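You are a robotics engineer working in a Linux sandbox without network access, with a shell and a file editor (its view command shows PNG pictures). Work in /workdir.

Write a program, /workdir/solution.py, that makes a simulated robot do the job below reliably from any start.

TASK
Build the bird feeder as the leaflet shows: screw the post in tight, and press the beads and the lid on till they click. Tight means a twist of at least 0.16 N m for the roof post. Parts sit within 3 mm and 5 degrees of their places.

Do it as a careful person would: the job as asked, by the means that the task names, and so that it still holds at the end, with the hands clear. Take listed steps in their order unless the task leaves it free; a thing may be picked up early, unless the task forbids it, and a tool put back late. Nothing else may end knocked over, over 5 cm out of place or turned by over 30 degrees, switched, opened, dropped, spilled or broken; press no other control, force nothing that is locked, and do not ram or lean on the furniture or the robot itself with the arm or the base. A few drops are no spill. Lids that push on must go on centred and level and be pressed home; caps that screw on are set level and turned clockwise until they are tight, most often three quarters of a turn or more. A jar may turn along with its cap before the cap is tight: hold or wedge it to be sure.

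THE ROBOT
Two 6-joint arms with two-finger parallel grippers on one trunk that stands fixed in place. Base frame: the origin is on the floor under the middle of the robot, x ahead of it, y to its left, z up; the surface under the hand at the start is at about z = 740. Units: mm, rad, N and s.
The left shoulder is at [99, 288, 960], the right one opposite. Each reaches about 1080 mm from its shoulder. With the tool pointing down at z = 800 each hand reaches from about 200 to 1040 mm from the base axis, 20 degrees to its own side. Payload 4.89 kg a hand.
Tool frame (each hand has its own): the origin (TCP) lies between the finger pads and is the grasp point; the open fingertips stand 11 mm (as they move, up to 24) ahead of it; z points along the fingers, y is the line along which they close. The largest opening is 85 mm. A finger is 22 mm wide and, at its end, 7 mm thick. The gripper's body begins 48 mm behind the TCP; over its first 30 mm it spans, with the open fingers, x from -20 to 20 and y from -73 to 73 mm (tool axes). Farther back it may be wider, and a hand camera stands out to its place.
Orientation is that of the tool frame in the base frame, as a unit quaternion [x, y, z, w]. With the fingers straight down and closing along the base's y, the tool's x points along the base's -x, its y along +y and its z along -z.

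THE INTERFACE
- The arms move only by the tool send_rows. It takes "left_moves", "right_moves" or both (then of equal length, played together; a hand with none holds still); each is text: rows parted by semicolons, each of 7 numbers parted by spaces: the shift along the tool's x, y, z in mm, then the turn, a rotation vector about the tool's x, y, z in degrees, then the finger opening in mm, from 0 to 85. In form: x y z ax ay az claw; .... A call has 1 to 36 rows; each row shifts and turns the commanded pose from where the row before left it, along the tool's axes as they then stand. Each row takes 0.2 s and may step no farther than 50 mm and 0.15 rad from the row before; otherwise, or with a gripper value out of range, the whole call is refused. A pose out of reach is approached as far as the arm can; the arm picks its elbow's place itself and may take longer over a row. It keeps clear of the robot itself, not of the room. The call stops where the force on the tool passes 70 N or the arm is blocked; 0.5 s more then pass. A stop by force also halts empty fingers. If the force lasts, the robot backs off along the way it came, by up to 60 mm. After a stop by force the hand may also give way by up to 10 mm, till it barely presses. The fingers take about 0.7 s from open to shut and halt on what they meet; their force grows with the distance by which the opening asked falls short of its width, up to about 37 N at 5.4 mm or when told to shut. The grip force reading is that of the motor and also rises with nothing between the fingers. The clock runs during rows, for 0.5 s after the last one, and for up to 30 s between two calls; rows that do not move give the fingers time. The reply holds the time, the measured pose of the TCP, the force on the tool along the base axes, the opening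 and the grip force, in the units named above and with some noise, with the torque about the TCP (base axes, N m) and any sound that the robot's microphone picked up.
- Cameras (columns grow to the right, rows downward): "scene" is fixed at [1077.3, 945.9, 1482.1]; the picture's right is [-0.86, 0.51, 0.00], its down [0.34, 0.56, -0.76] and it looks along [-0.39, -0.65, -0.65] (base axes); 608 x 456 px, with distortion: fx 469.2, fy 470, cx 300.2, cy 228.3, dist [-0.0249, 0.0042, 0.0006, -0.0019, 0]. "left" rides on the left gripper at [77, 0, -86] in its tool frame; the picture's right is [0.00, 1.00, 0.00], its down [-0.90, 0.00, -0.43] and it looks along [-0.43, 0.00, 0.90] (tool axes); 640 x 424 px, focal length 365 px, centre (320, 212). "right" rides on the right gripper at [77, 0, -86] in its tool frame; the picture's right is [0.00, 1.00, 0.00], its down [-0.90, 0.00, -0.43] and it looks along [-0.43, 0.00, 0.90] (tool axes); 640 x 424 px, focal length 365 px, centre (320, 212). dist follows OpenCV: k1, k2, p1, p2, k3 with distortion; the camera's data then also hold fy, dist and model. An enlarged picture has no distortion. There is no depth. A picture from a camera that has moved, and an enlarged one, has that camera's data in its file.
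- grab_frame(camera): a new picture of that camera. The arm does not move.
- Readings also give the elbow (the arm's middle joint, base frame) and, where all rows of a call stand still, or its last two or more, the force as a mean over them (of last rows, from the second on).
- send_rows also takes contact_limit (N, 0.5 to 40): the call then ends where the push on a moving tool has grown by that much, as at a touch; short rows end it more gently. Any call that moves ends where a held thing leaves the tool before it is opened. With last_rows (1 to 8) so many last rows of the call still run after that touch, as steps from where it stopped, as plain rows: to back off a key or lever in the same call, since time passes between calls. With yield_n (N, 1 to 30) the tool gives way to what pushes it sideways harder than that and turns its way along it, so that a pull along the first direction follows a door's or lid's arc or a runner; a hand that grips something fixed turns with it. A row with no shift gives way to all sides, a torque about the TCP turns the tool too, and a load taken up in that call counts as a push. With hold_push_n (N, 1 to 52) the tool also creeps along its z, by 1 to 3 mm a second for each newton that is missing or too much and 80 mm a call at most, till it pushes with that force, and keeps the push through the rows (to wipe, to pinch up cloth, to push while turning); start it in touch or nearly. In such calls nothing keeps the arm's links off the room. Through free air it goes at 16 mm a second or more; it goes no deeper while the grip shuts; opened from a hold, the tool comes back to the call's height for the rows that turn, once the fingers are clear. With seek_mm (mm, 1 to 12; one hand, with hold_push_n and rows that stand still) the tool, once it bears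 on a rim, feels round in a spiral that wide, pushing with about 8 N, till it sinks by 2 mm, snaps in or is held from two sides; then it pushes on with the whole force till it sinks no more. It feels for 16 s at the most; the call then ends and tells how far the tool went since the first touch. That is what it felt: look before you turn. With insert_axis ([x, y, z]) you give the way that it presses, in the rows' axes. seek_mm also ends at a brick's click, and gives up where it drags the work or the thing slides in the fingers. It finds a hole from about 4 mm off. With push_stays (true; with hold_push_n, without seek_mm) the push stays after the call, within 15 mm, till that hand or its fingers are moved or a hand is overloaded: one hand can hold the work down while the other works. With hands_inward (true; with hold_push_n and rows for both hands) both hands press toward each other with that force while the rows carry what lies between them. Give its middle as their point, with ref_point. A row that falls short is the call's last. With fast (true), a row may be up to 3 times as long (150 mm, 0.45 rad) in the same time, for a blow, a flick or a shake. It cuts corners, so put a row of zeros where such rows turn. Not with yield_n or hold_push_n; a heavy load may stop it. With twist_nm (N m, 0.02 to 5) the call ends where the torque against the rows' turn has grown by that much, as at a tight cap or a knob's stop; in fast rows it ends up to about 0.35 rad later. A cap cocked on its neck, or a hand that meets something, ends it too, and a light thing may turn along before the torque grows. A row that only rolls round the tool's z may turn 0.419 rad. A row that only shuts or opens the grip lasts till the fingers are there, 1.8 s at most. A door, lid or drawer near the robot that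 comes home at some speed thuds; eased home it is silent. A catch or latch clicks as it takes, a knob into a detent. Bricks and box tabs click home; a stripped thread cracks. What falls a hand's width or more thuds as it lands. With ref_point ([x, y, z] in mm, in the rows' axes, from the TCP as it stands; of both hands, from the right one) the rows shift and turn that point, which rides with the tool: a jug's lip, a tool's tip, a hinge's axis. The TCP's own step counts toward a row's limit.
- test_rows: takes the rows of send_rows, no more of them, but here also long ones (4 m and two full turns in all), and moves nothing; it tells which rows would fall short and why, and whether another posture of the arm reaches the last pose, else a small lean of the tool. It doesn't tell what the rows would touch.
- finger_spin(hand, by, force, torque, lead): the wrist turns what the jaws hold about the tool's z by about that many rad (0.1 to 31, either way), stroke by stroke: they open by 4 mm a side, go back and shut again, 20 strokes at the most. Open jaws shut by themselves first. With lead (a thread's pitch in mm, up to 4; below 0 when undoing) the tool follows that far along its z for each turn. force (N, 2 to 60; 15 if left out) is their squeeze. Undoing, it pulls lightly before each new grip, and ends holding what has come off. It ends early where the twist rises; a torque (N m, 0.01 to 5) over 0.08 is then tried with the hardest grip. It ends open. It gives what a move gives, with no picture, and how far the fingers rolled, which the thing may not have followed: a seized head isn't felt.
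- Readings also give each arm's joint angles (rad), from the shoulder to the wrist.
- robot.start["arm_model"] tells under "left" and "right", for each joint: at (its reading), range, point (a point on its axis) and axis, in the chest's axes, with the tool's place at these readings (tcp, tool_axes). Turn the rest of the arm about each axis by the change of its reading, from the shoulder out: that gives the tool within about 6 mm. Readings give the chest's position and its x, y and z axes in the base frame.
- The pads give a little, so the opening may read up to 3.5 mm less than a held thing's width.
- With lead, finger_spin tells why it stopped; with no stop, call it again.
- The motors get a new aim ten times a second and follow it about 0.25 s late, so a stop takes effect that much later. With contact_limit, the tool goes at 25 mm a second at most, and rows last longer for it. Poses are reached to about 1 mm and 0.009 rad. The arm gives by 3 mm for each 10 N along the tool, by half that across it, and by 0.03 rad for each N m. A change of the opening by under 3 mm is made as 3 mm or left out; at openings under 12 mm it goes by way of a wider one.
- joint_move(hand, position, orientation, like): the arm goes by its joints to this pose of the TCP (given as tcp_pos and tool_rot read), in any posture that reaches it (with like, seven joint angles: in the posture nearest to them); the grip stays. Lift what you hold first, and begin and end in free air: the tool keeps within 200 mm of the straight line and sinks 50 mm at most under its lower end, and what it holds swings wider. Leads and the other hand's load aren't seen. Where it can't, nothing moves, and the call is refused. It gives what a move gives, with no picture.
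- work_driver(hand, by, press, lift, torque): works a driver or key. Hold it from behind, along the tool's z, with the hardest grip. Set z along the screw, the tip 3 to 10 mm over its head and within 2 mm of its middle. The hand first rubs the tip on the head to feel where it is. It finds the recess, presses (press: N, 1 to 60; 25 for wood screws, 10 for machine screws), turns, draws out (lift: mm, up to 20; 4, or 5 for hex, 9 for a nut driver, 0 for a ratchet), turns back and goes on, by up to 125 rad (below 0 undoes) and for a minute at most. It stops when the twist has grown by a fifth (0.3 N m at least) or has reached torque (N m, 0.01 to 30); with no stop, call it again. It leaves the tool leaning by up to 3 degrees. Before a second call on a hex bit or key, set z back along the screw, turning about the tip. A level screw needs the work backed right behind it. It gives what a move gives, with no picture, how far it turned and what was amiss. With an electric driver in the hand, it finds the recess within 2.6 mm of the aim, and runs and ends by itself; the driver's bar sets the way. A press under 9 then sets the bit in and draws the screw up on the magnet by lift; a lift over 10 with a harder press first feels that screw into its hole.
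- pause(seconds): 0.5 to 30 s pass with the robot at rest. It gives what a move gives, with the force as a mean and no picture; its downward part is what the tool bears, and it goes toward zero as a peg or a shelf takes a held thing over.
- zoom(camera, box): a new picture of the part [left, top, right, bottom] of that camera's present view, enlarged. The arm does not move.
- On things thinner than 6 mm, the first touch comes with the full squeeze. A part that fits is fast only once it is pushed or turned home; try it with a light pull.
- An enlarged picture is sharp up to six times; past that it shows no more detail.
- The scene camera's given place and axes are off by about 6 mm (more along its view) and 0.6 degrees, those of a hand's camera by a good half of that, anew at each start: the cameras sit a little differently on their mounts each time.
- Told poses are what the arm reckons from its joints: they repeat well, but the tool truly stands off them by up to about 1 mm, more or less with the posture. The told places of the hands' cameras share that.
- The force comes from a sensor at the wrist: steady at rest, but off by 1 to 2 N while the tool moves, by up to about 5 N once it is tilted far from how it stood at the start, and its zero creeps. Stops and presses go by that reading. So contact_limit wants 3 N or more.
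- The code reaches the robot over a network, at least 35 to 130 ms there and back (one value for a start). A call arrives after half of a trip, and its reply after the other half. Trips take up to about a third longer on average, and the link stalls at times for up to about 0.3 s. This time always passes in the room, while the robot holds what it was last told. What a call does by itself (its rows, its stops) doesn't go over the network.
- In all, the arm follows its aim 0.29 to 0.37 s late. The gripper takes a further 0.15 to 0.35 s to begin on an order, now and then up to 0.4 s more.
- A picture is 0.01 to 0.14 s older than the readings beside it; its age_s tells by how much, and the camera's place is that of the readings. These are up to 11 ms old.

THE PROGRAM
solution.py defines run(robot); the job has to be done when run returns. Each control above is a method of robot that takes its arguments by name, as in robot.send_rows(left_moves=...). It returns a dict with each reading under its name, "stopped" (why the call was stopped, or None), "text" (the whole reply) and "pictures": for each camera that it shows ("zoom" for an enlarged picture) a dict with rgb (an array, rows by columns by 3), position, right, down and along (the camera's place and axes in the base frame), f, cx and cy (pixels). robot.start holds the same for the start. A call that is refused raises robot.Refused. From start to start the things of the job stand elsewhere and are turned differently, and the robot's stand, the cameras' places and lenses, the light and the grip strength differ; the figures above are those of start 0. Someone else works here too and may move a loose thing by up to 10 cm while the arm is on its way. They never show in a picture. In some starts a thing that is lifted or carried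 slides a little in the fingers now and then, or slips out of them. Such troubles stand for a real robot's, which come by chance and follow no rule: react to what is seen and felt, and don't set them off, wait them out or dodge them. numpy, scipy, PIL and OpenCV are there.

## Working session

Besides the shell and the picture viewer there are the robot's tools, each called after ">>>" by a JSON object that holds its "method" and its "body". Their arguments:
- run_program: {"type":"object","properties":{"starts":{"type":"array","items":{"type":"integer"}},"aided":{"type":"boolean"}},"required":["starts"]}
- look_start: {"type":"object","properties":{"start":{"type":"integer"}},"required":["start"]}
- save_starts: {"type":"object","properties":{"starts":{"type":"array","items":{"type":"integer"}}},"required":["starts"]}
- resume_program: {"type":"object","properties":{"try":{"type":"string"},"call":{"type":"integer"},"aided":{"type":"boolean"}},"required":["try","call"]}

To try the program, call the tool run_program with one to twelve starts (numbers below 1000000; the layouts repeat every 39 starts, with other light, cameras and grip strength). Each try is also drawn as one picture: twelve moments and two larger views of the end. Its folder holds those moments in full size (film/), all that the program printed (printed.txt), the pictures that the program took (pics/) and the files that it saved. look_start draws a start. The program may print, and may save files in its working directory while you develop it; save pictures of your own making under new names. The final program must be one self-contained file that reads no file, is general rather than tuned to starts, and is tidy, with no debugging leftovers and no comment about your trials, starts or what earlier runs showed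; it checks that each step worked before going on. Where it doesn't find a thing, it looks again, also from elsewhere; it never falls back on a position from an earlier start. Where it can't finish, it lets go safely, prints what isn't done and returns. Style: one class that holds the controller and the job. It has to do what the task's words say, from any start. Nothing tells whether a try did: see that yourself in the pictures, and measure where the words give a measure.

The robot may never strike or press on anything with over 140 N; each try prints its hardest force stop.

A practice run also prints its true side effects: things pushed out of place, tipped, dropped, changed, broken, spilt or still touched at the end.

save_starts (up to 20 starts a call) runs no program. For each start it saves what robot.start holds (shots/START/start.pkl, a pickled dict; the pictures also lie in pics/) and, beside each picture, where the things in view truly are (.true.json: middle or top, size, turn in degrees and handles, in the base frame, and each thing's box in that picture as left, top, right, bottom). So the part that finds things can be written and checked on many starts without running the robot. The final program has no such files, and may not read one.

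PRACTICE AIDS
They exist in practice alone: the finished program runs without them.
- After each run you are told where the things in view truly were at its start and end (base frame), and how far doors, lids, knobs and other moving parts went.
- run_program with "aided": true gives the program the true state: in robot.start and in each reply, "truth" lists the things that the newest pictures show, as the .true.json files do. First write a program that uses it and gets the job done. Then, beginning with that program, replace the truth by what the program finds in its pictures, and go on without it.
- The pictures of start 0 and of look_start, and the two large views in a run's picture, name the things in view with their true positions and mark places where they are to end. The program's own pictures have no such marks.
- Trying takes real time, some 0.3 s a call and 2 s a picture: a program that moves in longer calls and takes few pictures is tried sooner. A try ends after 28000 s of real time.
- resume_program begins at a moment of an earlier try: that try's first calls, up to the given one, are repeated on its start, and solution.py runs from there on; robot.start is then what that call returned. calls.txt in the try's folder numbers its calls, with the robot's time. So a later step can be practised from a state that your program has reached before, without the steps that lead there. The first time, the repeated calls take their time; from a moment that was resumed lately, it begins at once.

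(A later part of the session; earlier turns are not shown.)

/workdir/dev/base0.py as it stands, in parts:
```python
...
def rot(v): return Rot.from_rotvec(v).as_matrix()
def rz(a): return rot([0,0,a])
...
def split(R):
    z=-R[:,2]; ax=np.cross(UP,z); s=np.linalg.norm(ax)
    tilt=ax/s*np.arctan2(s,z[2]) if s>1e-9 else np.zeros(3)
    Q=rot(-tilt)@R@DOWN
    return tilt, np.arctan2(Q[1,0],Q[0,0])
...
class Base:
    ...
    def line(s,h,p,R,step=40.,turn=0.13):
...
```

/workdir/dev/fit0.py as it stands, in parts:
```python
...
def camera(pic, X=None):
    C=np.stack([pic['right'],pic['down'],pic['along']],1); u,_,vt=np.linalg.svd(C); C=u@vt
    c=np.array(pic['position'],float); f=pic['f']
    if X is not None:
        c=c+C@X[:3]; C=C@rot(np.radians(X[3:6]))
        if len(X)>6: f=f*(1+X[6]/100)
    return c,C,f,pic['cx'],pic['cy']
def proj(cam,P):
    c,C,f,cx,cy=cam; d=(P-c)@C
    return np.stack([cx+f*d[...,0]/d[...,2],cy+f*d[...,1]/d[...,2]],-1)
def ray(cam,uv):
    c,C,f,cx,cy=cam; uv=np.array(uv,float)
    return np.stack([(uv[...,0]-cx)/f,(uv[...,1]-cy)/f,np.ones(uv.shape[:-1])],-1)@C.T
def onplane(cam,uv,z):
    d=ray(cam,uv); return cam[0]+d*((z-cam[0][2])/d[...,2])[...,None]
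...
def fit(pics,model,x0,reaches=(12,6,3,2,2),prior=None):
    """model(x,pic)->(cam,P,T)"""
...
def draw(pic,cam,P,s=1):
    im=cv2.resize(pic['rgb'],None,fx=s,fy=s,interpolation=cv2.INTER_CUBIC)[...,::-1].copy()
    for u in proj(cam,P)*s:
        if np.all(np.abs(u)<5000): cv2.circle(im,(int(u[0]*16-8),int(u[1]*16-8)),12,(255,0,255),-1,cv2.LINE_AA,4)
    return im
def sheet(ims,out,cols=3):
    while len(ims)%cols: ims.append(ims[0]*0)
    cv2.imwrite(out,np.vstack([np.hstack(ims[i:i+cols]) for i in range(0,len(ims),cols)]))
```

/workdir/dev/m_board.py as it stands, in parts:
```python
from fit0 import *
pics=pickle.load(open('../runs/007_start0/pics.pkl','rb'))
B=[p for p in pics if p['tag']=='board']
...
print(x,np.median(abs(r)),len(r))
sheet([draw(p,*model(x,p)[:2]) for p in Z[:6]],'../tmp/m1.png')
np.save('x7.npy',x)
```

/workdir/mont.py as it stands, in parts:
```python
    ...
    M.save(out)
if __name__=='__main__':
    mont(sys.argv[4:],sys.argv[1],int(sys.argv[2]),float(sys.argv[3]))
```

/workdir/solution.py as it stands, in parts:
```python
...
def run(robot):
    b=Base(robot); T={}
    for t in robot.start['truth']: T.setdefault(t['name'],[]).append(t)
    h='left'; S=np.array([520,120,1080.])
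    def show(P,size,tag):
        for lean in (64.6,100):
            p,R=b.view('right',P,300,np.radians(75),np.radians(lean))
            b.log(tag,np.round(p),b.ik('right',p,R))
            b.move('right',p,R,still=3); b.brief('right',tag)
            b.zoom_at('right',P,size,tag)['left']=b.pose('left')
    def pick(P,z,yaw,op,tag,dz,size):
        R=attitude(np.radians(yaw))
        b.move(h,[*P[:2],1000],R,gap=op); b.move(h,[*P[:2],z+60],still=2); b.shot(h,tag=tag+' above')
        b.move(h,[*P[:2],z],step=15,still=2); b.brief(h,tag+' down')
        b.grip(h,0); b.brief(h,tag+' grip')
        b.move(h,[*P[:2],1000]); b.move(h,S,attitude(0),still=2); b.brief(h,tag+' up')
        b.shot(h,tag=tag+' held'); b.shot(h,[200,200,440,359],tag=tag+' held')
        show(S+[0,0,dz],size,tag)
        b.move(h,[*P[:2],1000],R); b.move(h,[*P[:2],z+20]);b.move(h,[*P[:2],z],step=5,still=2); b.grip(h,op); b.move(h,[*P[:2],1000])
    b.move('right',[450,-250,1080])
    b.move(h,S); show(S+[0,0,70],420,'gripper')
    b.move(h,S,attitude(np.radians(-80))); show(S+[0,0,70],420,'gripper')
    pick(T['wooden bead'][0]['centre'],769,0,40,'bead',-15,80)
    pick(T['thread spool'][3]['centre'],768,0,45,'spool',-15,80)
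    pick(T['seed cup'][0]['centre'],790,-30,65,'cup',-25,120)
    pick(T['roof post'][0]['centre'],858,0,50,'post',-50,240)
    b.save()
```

View /workdir/tmp/m1.png

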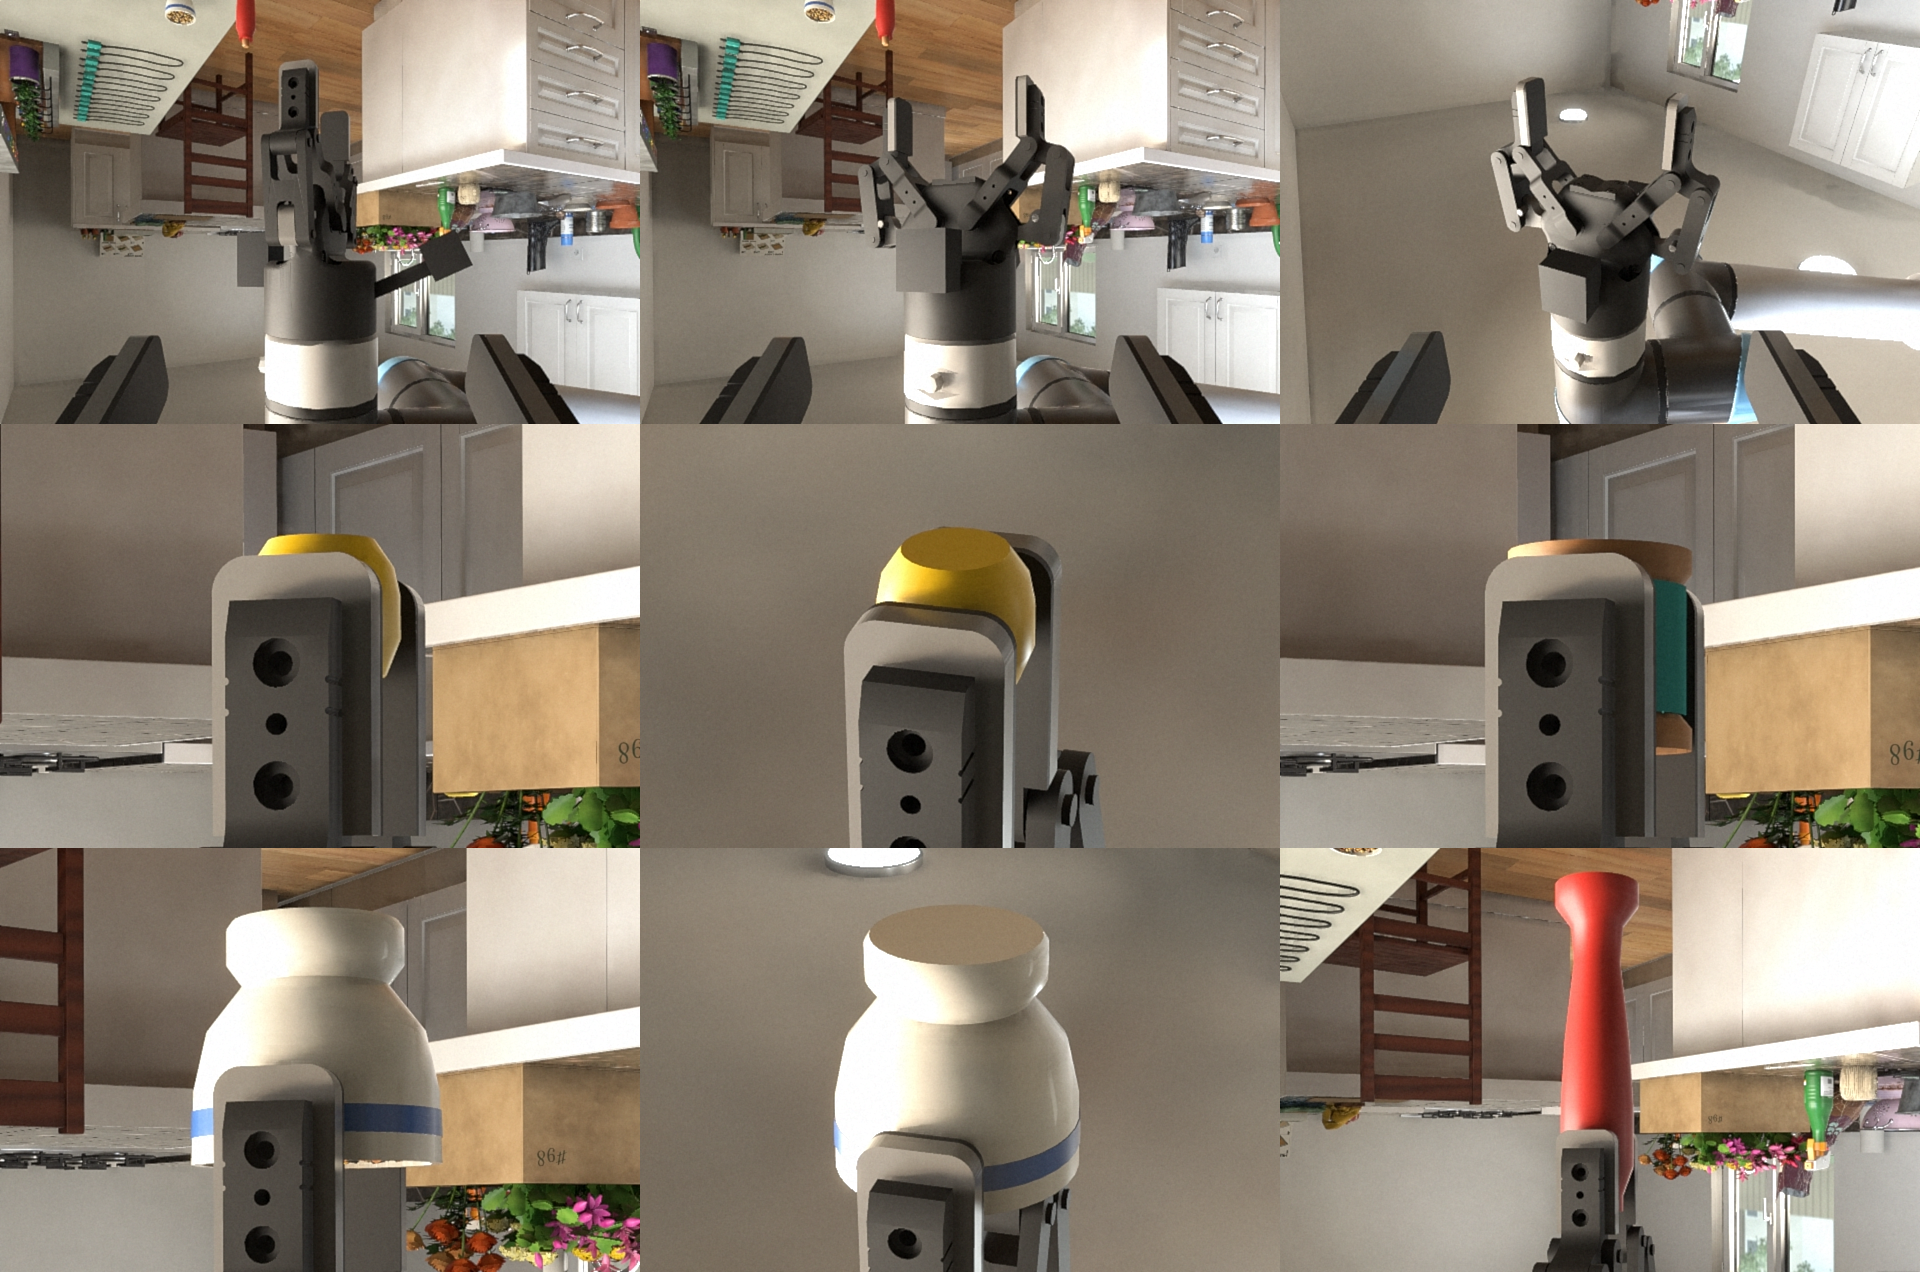

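View /workdir/tmp/m2.png

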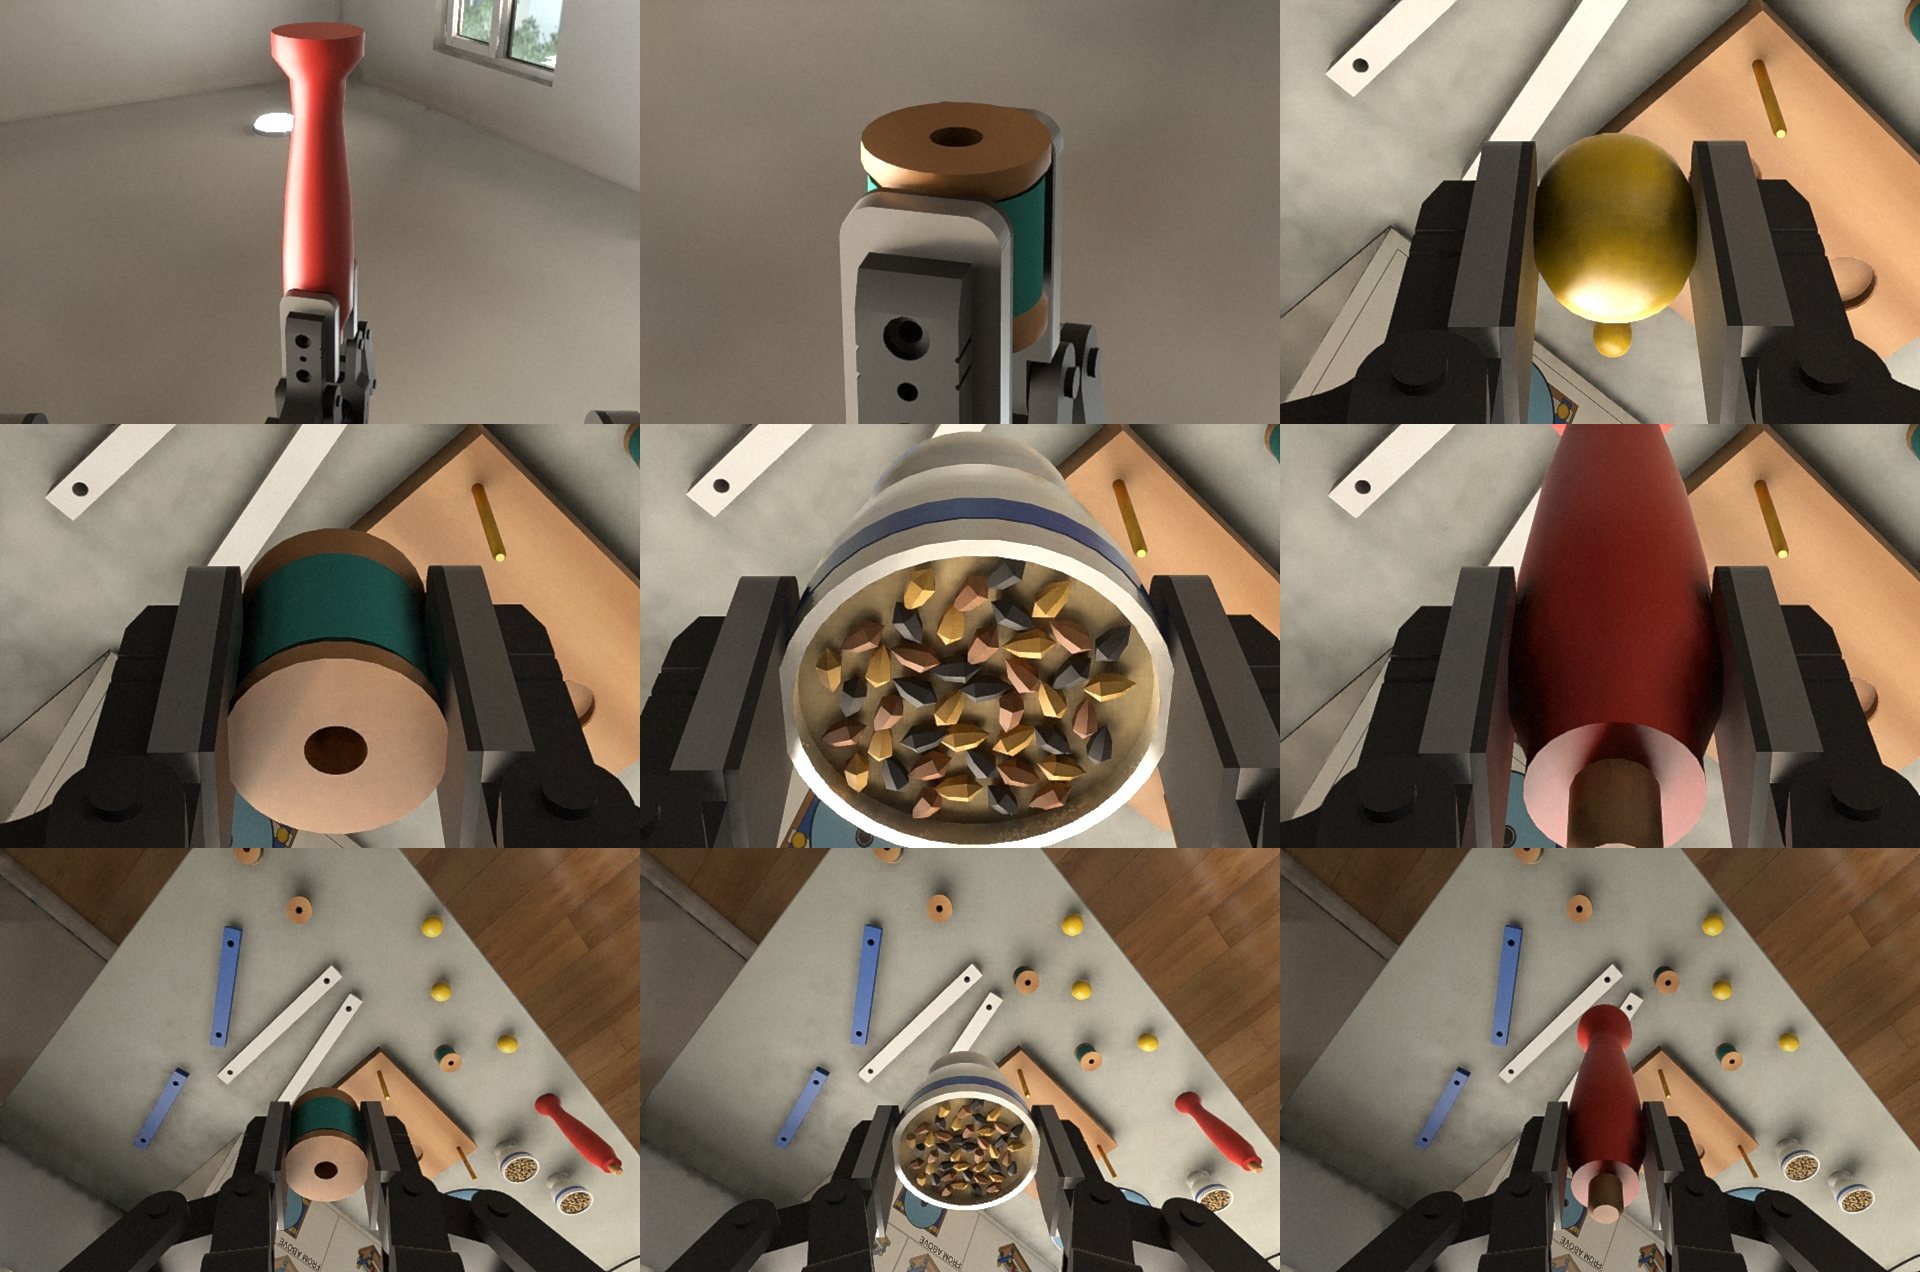

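```bash
cd /workdir/dev; cat > m_prof.py <<'E'
from fit0 import *
pics=pickle.load(open('../runs/008_start17/pics.pkl','rb'))
Z=[p for p in pics if p['cam']=='right']
def rect(p,u0,u1,z0,z1,k,step):
    cam=camera(p); o,R=p['left']; d=o-cam[0]; d[2]=0; d/=np.linalg.norm(d); s=np.array([d[1],-d[0],0])
    U,V=np.meshgrid(np.arange(u0,u1,1/k),np.arange(z1,z0,-1/k))
    P=o+U[...,None]*s+V[...,None]*np.array([0,0,1.]); uv=(proj(cam,P)-.5).astype(np.float32)
    im=cv2.remap(p['rgb'],uv[...,0],uv[...,1],cv2.INTER_CUBIC)[...,::-1].copy(); raw=im.copy()
    for u in range(u0,u1,step):
        x=int((u-u0)*k); cv2.line(im,(x,0),(x,im.shape[0]),(0,255,255),1); cv2.putText(im,str(u),(x+2,12),0,.4,(255,0,255),1)
    for z in range(z1,z0,-step):
        y=int((z1-z)*k); cv2.line(im,(0,y),(im.shape[1],y),(0,255,255),1); cv2.putText(im,str(z),(2,y-2),0,.4,(255,0,255),1)
    return cv2.addWeighted(im,.6,raw,.4,0),raw
a=rect(Z[0],-120,80,-40,210,3,10)[0]; b=rect(Z[2],-100,100,-40,210,3,10)[0]; c=rect(Z[8],-30,30,-60,15,10,5)[0]
sheet([a,b,c],'../tmp/m1.png')
im,raw=rect(Z[10],-30,30,-130,30,10,5)
m=(raw[...,2].astype(int)-np.maximum(raw[...,0],raw[...,1])>40)
for y in range(0,m.shape[0],25):
    x=np.nonzero(m[y])[0]
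    if len(x)>50:
        runs=np.split(x,np.nonzero(np.diff(x)>30)[0]+1); x=max(runs,key=len); print(round(30-y/10,1),round((x[-1]-x[0]+1)/20,2),round((x[-1]+x[0])/20-30,1),end=' | ')
E
python3 m_prof.py
```

```text
-7.5 4.45 -25.6 | -10.0 1.2 -10.4 | -12.5 4.3 -25.8 | -15.0 1.8 -22.2 | -22.5 2.8 -8.9 | -25.0 13.45 1.9 | -27.5 13.5 1.9 | -30.0 13.5 1.6 | -32.5 13.7 1.8 | -35.0 13.45 1.7 | -37.5 13.45 1.7 | -40.0 13.15 1.7 | -42.5 13.05 1.9 | -45.0 12.9 1.9 | -47.5 12.75 1.8 | -50.0 12.7 1.9 | -52.5 12.4 1.9 | -55.0 12.35 1.8 | -57.5 12.2 1.8 | -60.0 11.9 1.8 | -62.5 11.65 1.8 | -65.0 11.35 1.6 | -67.5 11.1 1.6 | -70.0 10.8 1.6 | -72.5 10.55 1.6 | -75.0 10.2 1.6 | -77.5 10.0 1.6 | -80.0 9.7 1.6 | -82.5 9.45 1.8 | -85.0 9.2 1.8 | -87.5 13.55 -2.6 | -90.0 15.3 -4.1 | -92.5 18.95 -7.7 | -95.0 18.8 -7.4 | -97.5 9.85 1.7 | -100.0 10.25 2.0 | -102.5 11.85 2.3 | -105.0 14.0 2.1 | -107.5 15.45 2.0 | -110.0 15.95 2.1 | -112.5 18.6 -0.6 | -115.0 17.1 0.9 | -117.5 18.3 -0.9 | -120.0 25.45 -0.4 | -122.5 24.65 -1.8 | -125.0 13.5 11.5 | -127.5 9.95 -4.3 | 
```

View /workdir/tmp/m1.png

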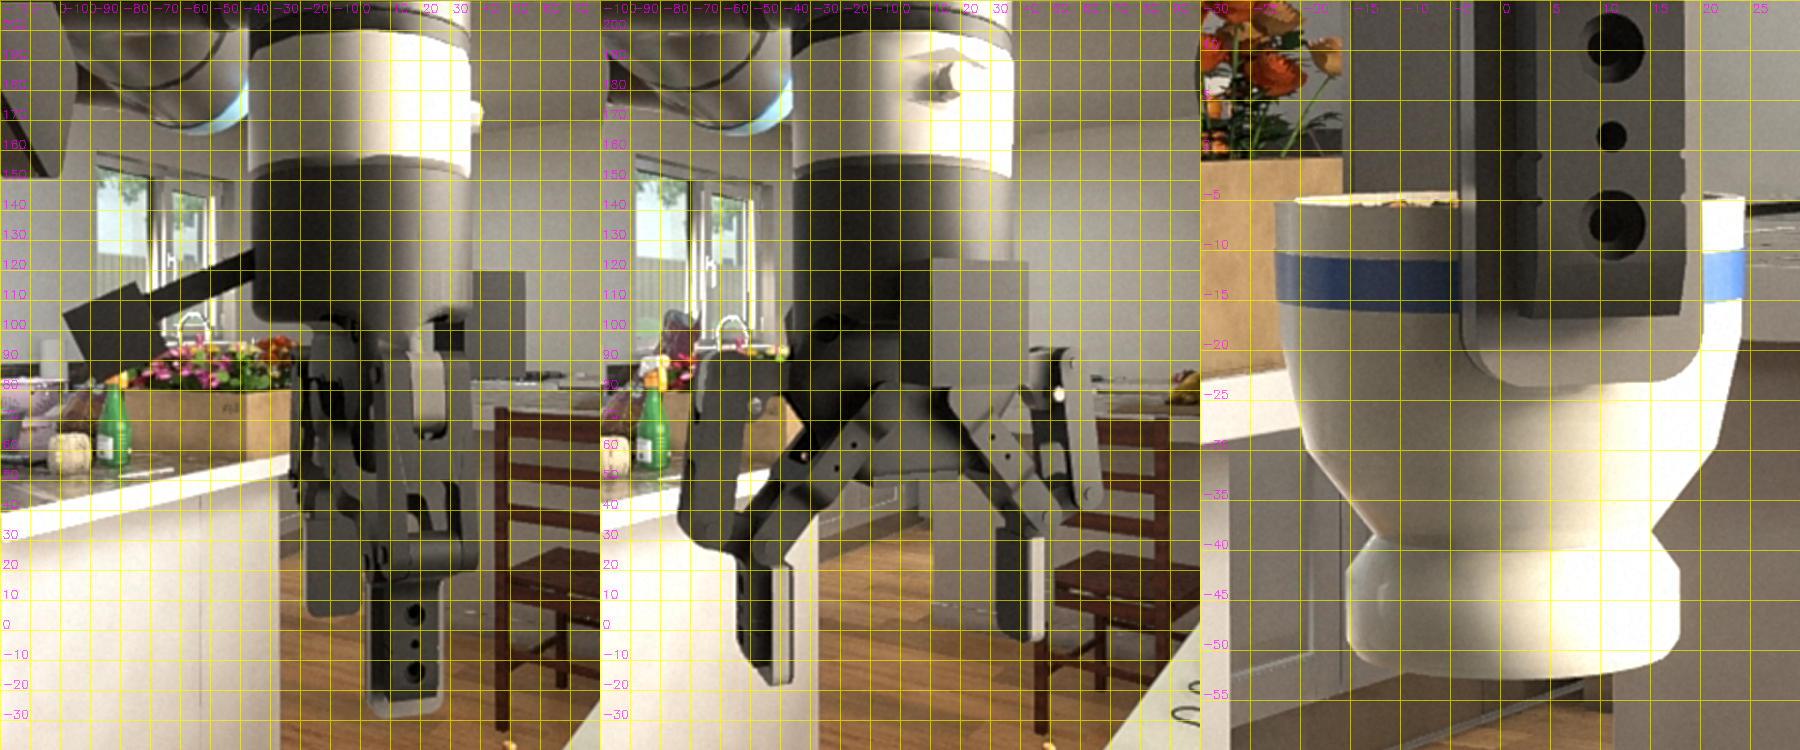

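```bash
cd /workdir/dev; cat > m_lathe.py <<'E'
from fit0 import *
import sys
np.set_printoptions(precision=2,suppress=True,linewidth=170)
X=np.load('x7.npy')[:7]
pics=pickle.load(open('../runs/007_start0/pics.pkl','rb'))
def lathe_sel(prof,marks,eye):
    """returns list of (i0,i1,t,phi,kind)"""
    prof=np.array(prof,float); d=np.diff(prof,axis=0); n=np.stack([d[:,1],-d[:,0]],1); n/=np.linalg.norm(n,axis=1)[:,None]+1e-9
    rho=np.hypot(*eye[:2]); pe=np.arctan2(eye[1],eye[0]); out=[]
    phi=np.arange(72)*np.pi/36
    face=lambda k,i: n[k,0]*(rho*np.cos(phi-pe)-prof[i,0])+n[k,1]*(eye[2]-prof[i,1])>0
    for i in range(1,len(prof)-1):
        a,b=face(i-1,i),face(i,i); keep=(a|b) if i in marks else (a^b)
        out+=[(i,i,0,p,0) for p in phi[keep]]
    for k in range(len(d)):
        if abs(n[k,0])<1e-3: continue
        c=(n[k,0]*prof[k,0]-n[k,1]*(eye[2]-prof[k,1]))/(n[k,0]*rho)
        if abs(c)<1:
            m=max(1,int(np.linalg.norm(d[k])/1.0))
            out+=[(k,k+1,t,pe+s*np.arccos(c),1) for t in (np.arange(m)+.5)/m for s in (1,-1)]
    S=np.array(out); P,T=lathe_pts(prof,S)
    v=eye-P; v/=np.linalg.norm(v,axis=1)[:,None]; Q=P[:,None]+v[:,None]*np.arange(1,120,1.)[None,:,None]
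    zz=prof[:,1]+np.arange(len(prof))*1e-6; hid=(np.hypot(Q[...,0],Q[...,1])<np.interp(Q[...,2],np.maximum.accumulate(zz),prof[:,0],0,0)-.15).any(1)
    return S[~hid]
def lathe_pts(prof,S):
    a,b=prof[S[:,0].astype(int)],prof[S[:,1].astype(int)]; p=a+(b-a)*S[:,2:3]; c,s=np.cos(S[:,3]),np.sin(S[:,3])
    P=np.stack([p[:,0]*c,p[:,0]*s,p[:,1]],1); d=b-a
    T=np.where(S[:,4:5]>0,np.stack([d[:,0]*c,d[:,0]*s,d[:,1]],1),np.stack([-s,c,0*s],1)); T/=np.linalg.norm(T,axis=1)[:,None]
    return P,T
def run(tag,pose0,prof0,marks,sig,reaches,R0=np.eye(3),fmin=400):
    Z=[p for p in pics if p['tag']==tag and p['f']>fmin]; prof0=np.array(prof0,float); sig=np.array(sig,float)
    x0=np.r_[pose0,0,0,prof0.ravel(),np.zeros(2*len(Z))]; N=prof0.size
    sg=np.r_[9,9,3,*( (.01,.01) if R0[2,2]>.9 else (9,9)),sig.ravel()+1e-3,np.full(2*len(Z),.4)]
    x=x0.copy()
    def frame(x,p):
        k=[id(z) for z in Z].index(id(p)); return x[:3]+[*x[5+N+2*k:7+N+2*k],0],R0@rot(np.radians([x[3],x[4],0]))
    for reach in reaches:
        sel={}
        for p in Z:
            o,R=frame(x,p); sel[id(p)]=lathe_sel(x[5:5+N].reshape(-1,2),marks,R.T@(camera(p,X)[0]-o))
        def model(x,p):
            o,R=frame(x,p); P,T=lathe_pts(x[5:5+N].reshape(-1,2),sel[id(p)]); return camera(p,X),o+P@R.T,T@R.T
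        x,r=fit(Z,model,x,(reach,),prior=lambda x:(x-x0)/sg)
    print(tag,x[:5],np.median(abs(r)),x[5+N:]); print(x[5:5+N].reshape(-1,2).round(1).tolist())
    return [draw(p,*model(x,p)[:2]) for p in Z]
if __name__=='__main__':
    ims=[]
    w=sys.argv[1]
    if w=='a':
        ims+=run('thread spool',[516,215,739],[(0,0),(13,0),(13,3),(11.7,3.1),(11.7,24.9),(13,25),(13,28),(3.6,28),(0,28)],(1,2,3,5,6,7),[(0,0),(1,0),(1,2),(1,2),(1,2),(1,2),(1,0),(1,0),(0,0)],(16,12,8,5,3,3))
        ims+=run('wooden bead',[598,337,739],[(0,0),(7,0),(9.7,4.5),(11,9),(11,13),(9.7,17),(7,20.5),(3,22),(0,22)],(),[(0,0),(1,0),(1,1),(1,1),(1,1),(1,1),(1,1),(1,.2),(0,0)],(16,12,8,5,3,3))
        ims+=run('seed cup',[821,440,739],[(0,0),(15.5,0),(17,1.5),(17,9),(14,13),(20.7,22),(23.7,35),(23.9,40),(24,46),(22,46),(0,46)],(6,7,8,9),[(0,0),(.3,0),(1,.3),(1,1),(.3,1),(1,1),(1,2),(1,2),(1,0),(1,0),(0,0)],(12,8,5,3,3))
    else:
        a=np.radians(80); R0=rz(a)@rot([0,np.pi/2+.02,0]); o=np.array([894,547,753.5])-67.5*R0[:,2]
        ims+=run('roof post',o,[(0,0),(16,0),(16,8),(10,17),(9,30),(12,60),(13.7,85),(13.7,108),(10.5,117),(10,124),(4.5,124),(4.5,133),(3,135),(0,135)],(1,9,12),[(0,0),(1,0),(1,2),(1,2),(1,3),(1,0),(1,3),(1,3),(1,3),(1,3),(1,3),(1,1),(1,0),(0,0)],(25,18,12,8,5,3,3),R0)
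        Z=[p for p in pics if p['tag']=='lid' and p['f']>400]
        for p,uv,k,t in zip(Z,([73,172],[35,140]),([550,172],[528,140]),([310,290],[278,265])):
            cam=camera(p,X); a,b=onplane(cam,uv,741),onplane(cam,k,741); print((a+b)/2,np.linalg.norm(a-b)/2, cam[0],ray(cam,t))
        ims+=[p['rgb'][...,::-1] for p in Z]
    sheet(ims,'../tmp/m1.png')
E
time python3 m_lathe.py a; cp ../tmp/m1.png ../tmp/m2.png; python3 m_lathe.py b
```

```text
thread spool [517.01 215.62 738.15  -0.     0.  ] 0.1573804262668732 [-0.55 -0.04  0.09 -0.9   0.01  0.43]
[[-0.0, 0.0], [13.1, -0.0], [13.0, -0.1], [12.2, 4.9], [12.2, 23.9], [13.0, 24.8], [13.0, 28.0], [3.6, 28.0], [0.0, 28.0]]
wooden bead [598.11 337.04 738.9    0.    -0.  ] 0.18718563880671188 [-0.16  0.09  0.44 -0.66  0.01 -0.  ]
[[0.0, -0.0], [7.6, 0.0], [10.0, 3.6], [10.9, 7.7], [11.0, 13.9], [9.7, 17.1], [8.9, 19.0], [3.0, 22.0], [-0.0, 22.0]]
seed cup [821.38 439.99 739.11   0.     0.  ] 0.17879138435864977 [ 0.02  0.04 -0.02 -0.04]
[[0.0, 0.0], [15.5, 0.0], [16.9, 1.3], [17.1, 9.0], [14.0, 11.9], [21.0, 21.2], [23.7, 35.9], [23.7, 40.9], [24.0, 46.0], [21.8, 46.0], [-0.0, 46.0]]
roof post [885.59 479.47 754.15  -2.86  -0.02] 0.13110936294002337 [ 0.21  0.06 -0.18 -0.06]
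[[-0.0, -0.0], [15.8, -0.0], [15.9, 7.9], [10.0, 16.0], [9.0, 29.5], [12.5, 60.0], [14.0, 84.8], [13.9, 107.6], [10.1, 118.3], [9.9, 124.6], [5.1, 125.9], [4.7, 133.1], [0.3, 135.0], [-0.0, 135.0]]
[910.75 331.   741.  ] 83.58974998062364 [766.33 478.61 967.24] [ 0.54 -0.55 -0.64]
[904.75 310.17 741.  ] 82.99581393103185 [732.69 225.2  968.44] [ 0.67  0.33 -0.67]
real	0m2.689s
user	0m4.243s
sys	0m0.233s
```

View /workdir/tmp/m2.png

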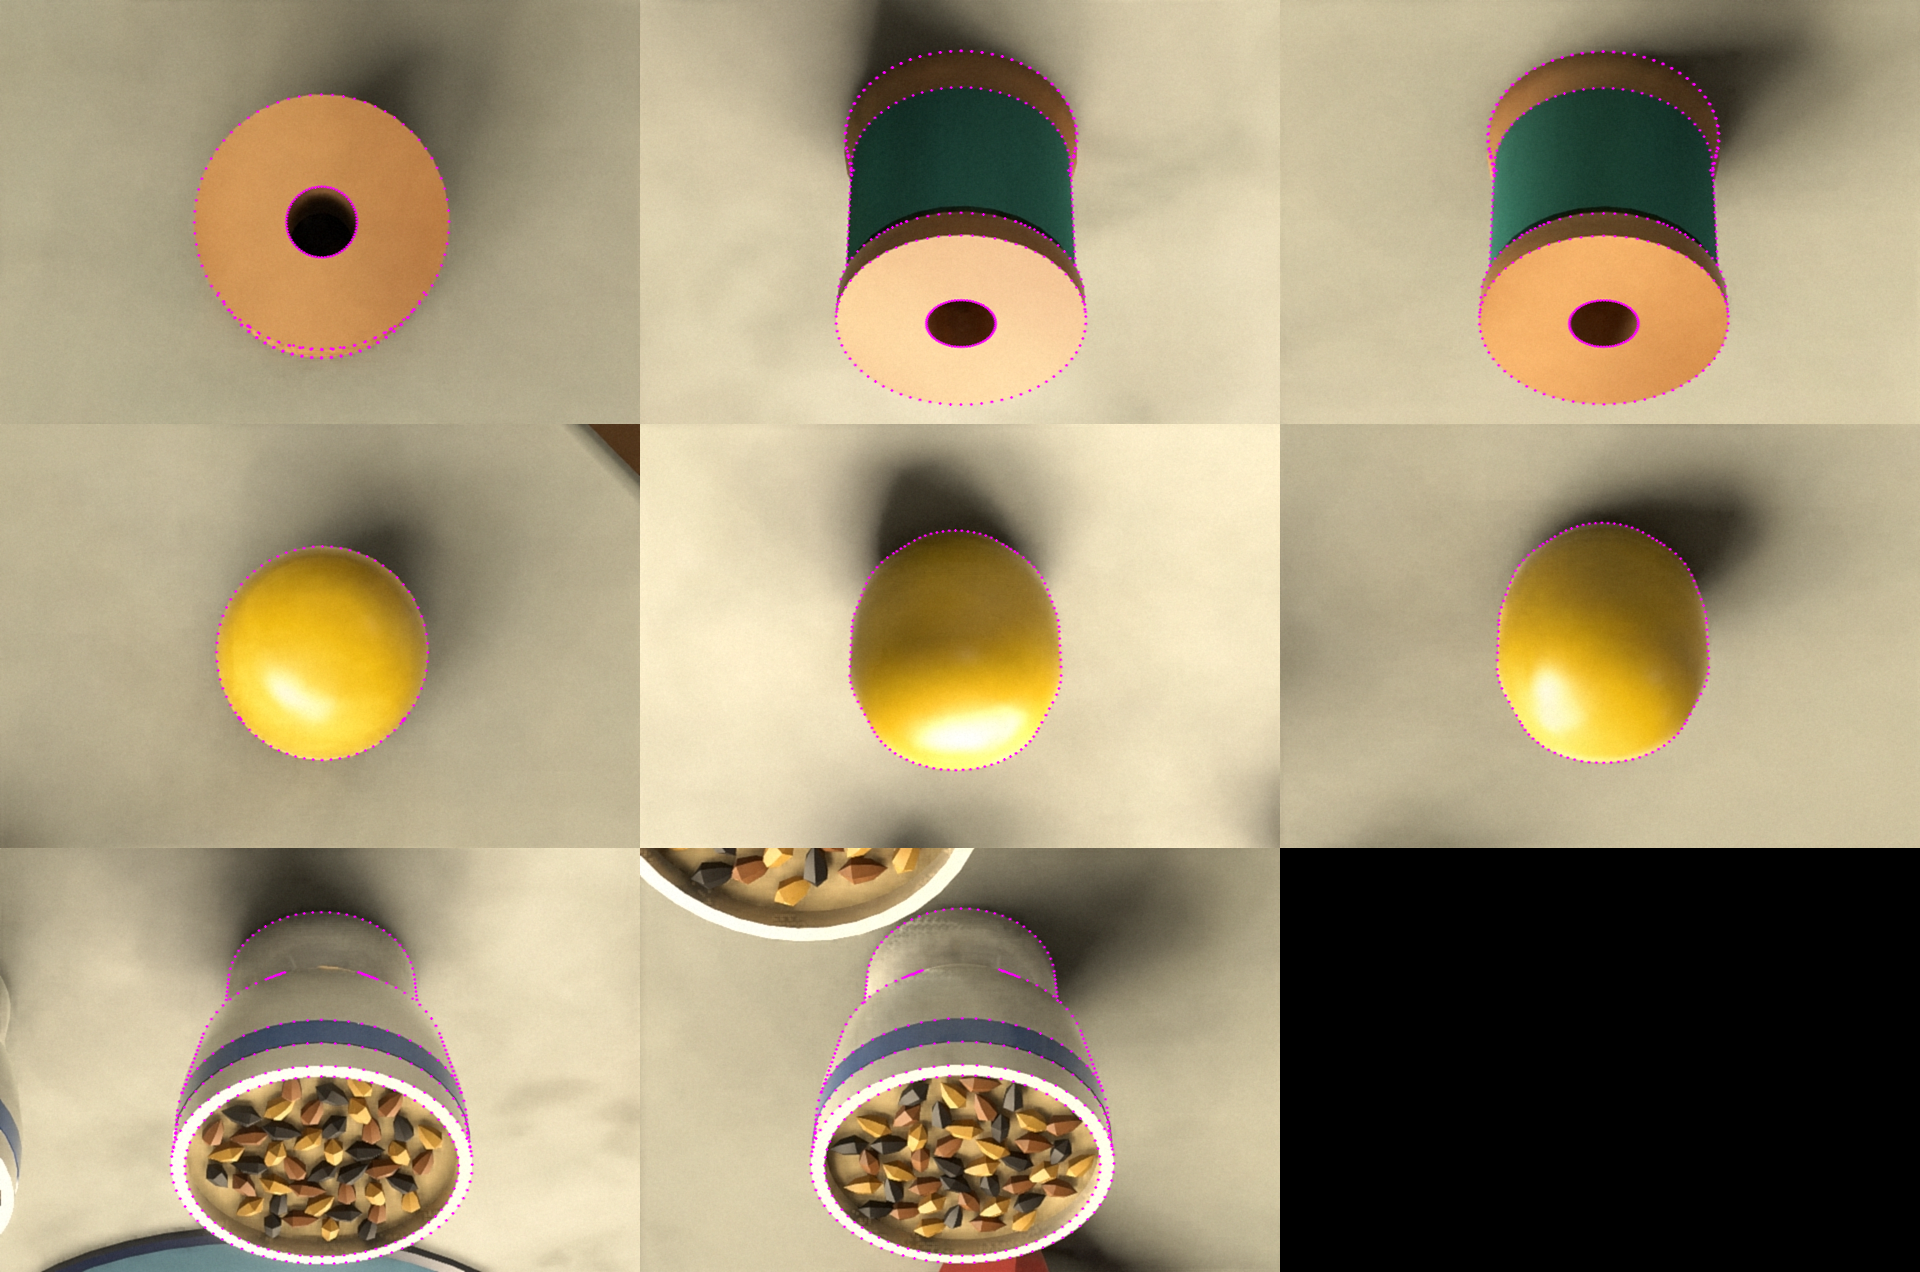

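View /workdir/tmp/m1.png

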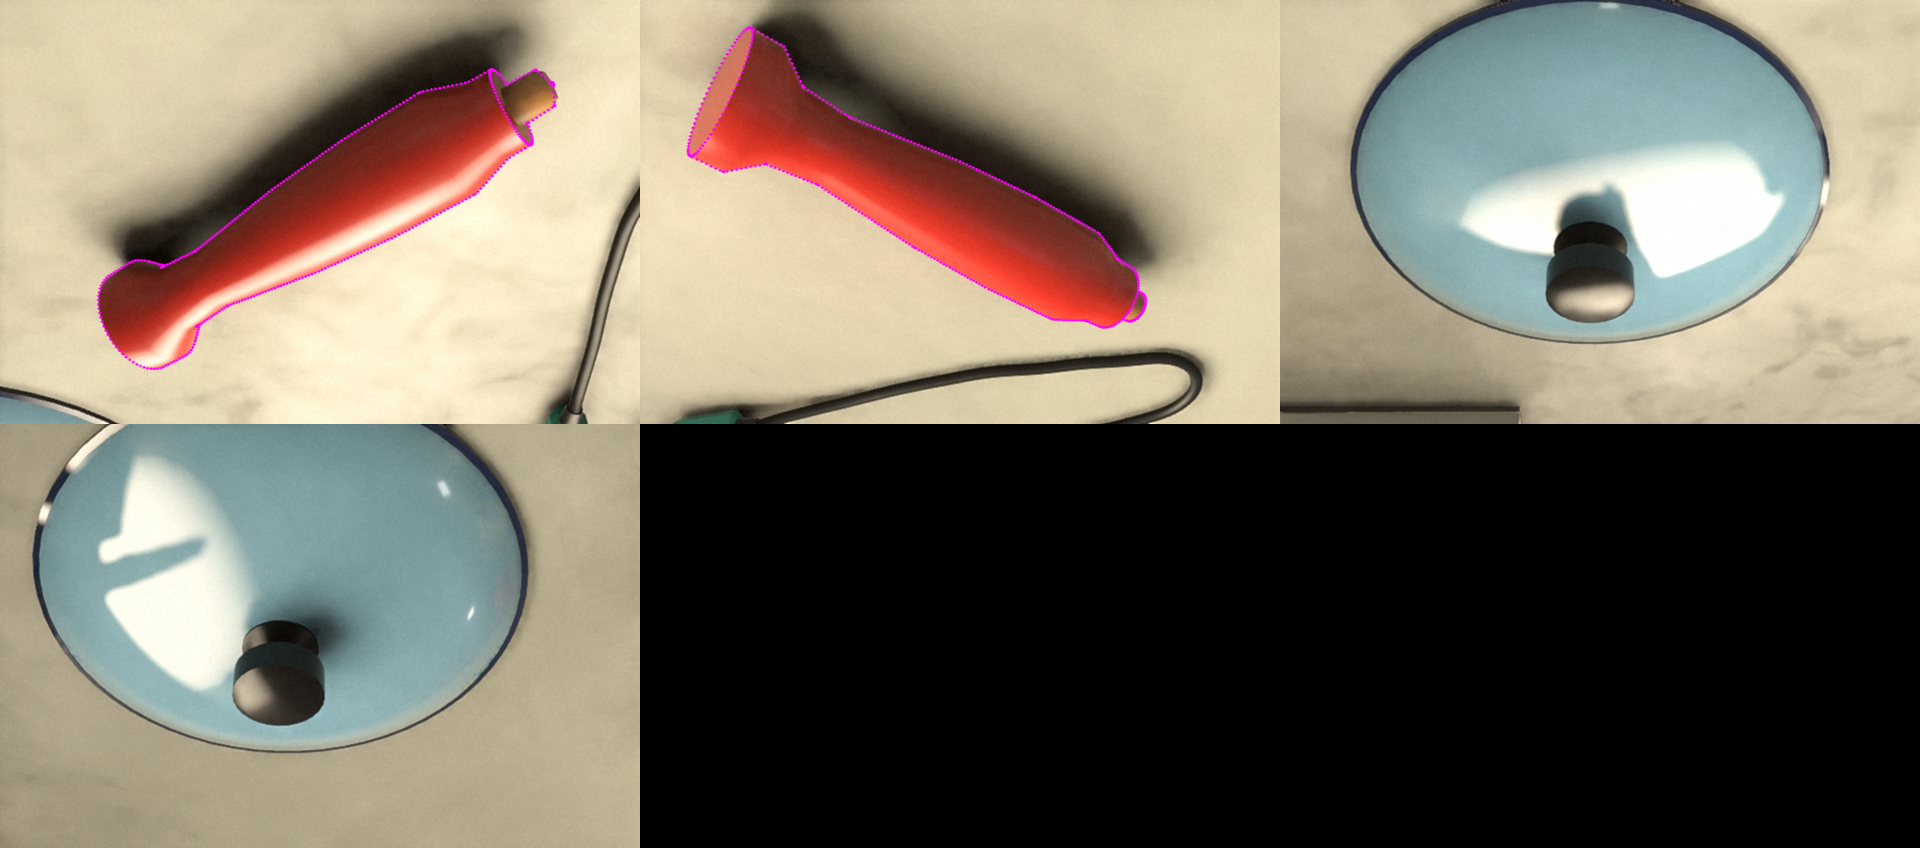

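```bash
cd /workdir/dev; cat > m_lid.py <<'E'
from m_lathe import *
import m_lathe
for p in pics:
    if p['tag']=='lid': print(p['f'])
ims=run('lid',[919,320,739],[(0,0),(81,0),(81,2),(79,3.5),(60,10),(30,18),(11,20),(7,25),(7,28),(13,32),(13,41),(9,46),(0,47)],(3,6),[(0,0),(3,0),(3,1),(3,1),(0,0),(0,0),(2,5),(0,3),(0,3),(2,5),(2,5),(2,5),(0,3)],(25,18,12,8,5,3,3))
# leaflet: SIFT between hand and scene views
sift=cv2.SIFT_create(contrastThreshold=0.01)
for s in (0,3,17,14):
    st=pickle.load(open(f'../shots/{s}/start.pkl','rb')); p=st['pictures']['scene']
    cv2.imwrite(f'../tmp/s{s}.png',cv2.resize(p['rgb'][...,::-1],None,fx=2,fy=2,interpolation=cv2.INTER_CUBIC))
sheet(ims,'../tmp/m1.png')
E
python3 m_lid.py
```

```text
364.8
864.1
364.8
867.9
lid [921.6  319.13 738.68   0.     0.  ] 0.169879177516194 [ 0.28  0.01 -0.17 -0.01]
[[0.0, -0.0], [85.4, -0.0], [85.5, 2.3], [83.5, 4.0], [60.0, 10.0], [30.0, 18.0], [12.9, 23.2], [7.0, 25.0], [7.0, 28.0], [12.7, 23.0], [14.8, 35.8], [14.9, 45.1], [0.0, 47.0]]
```

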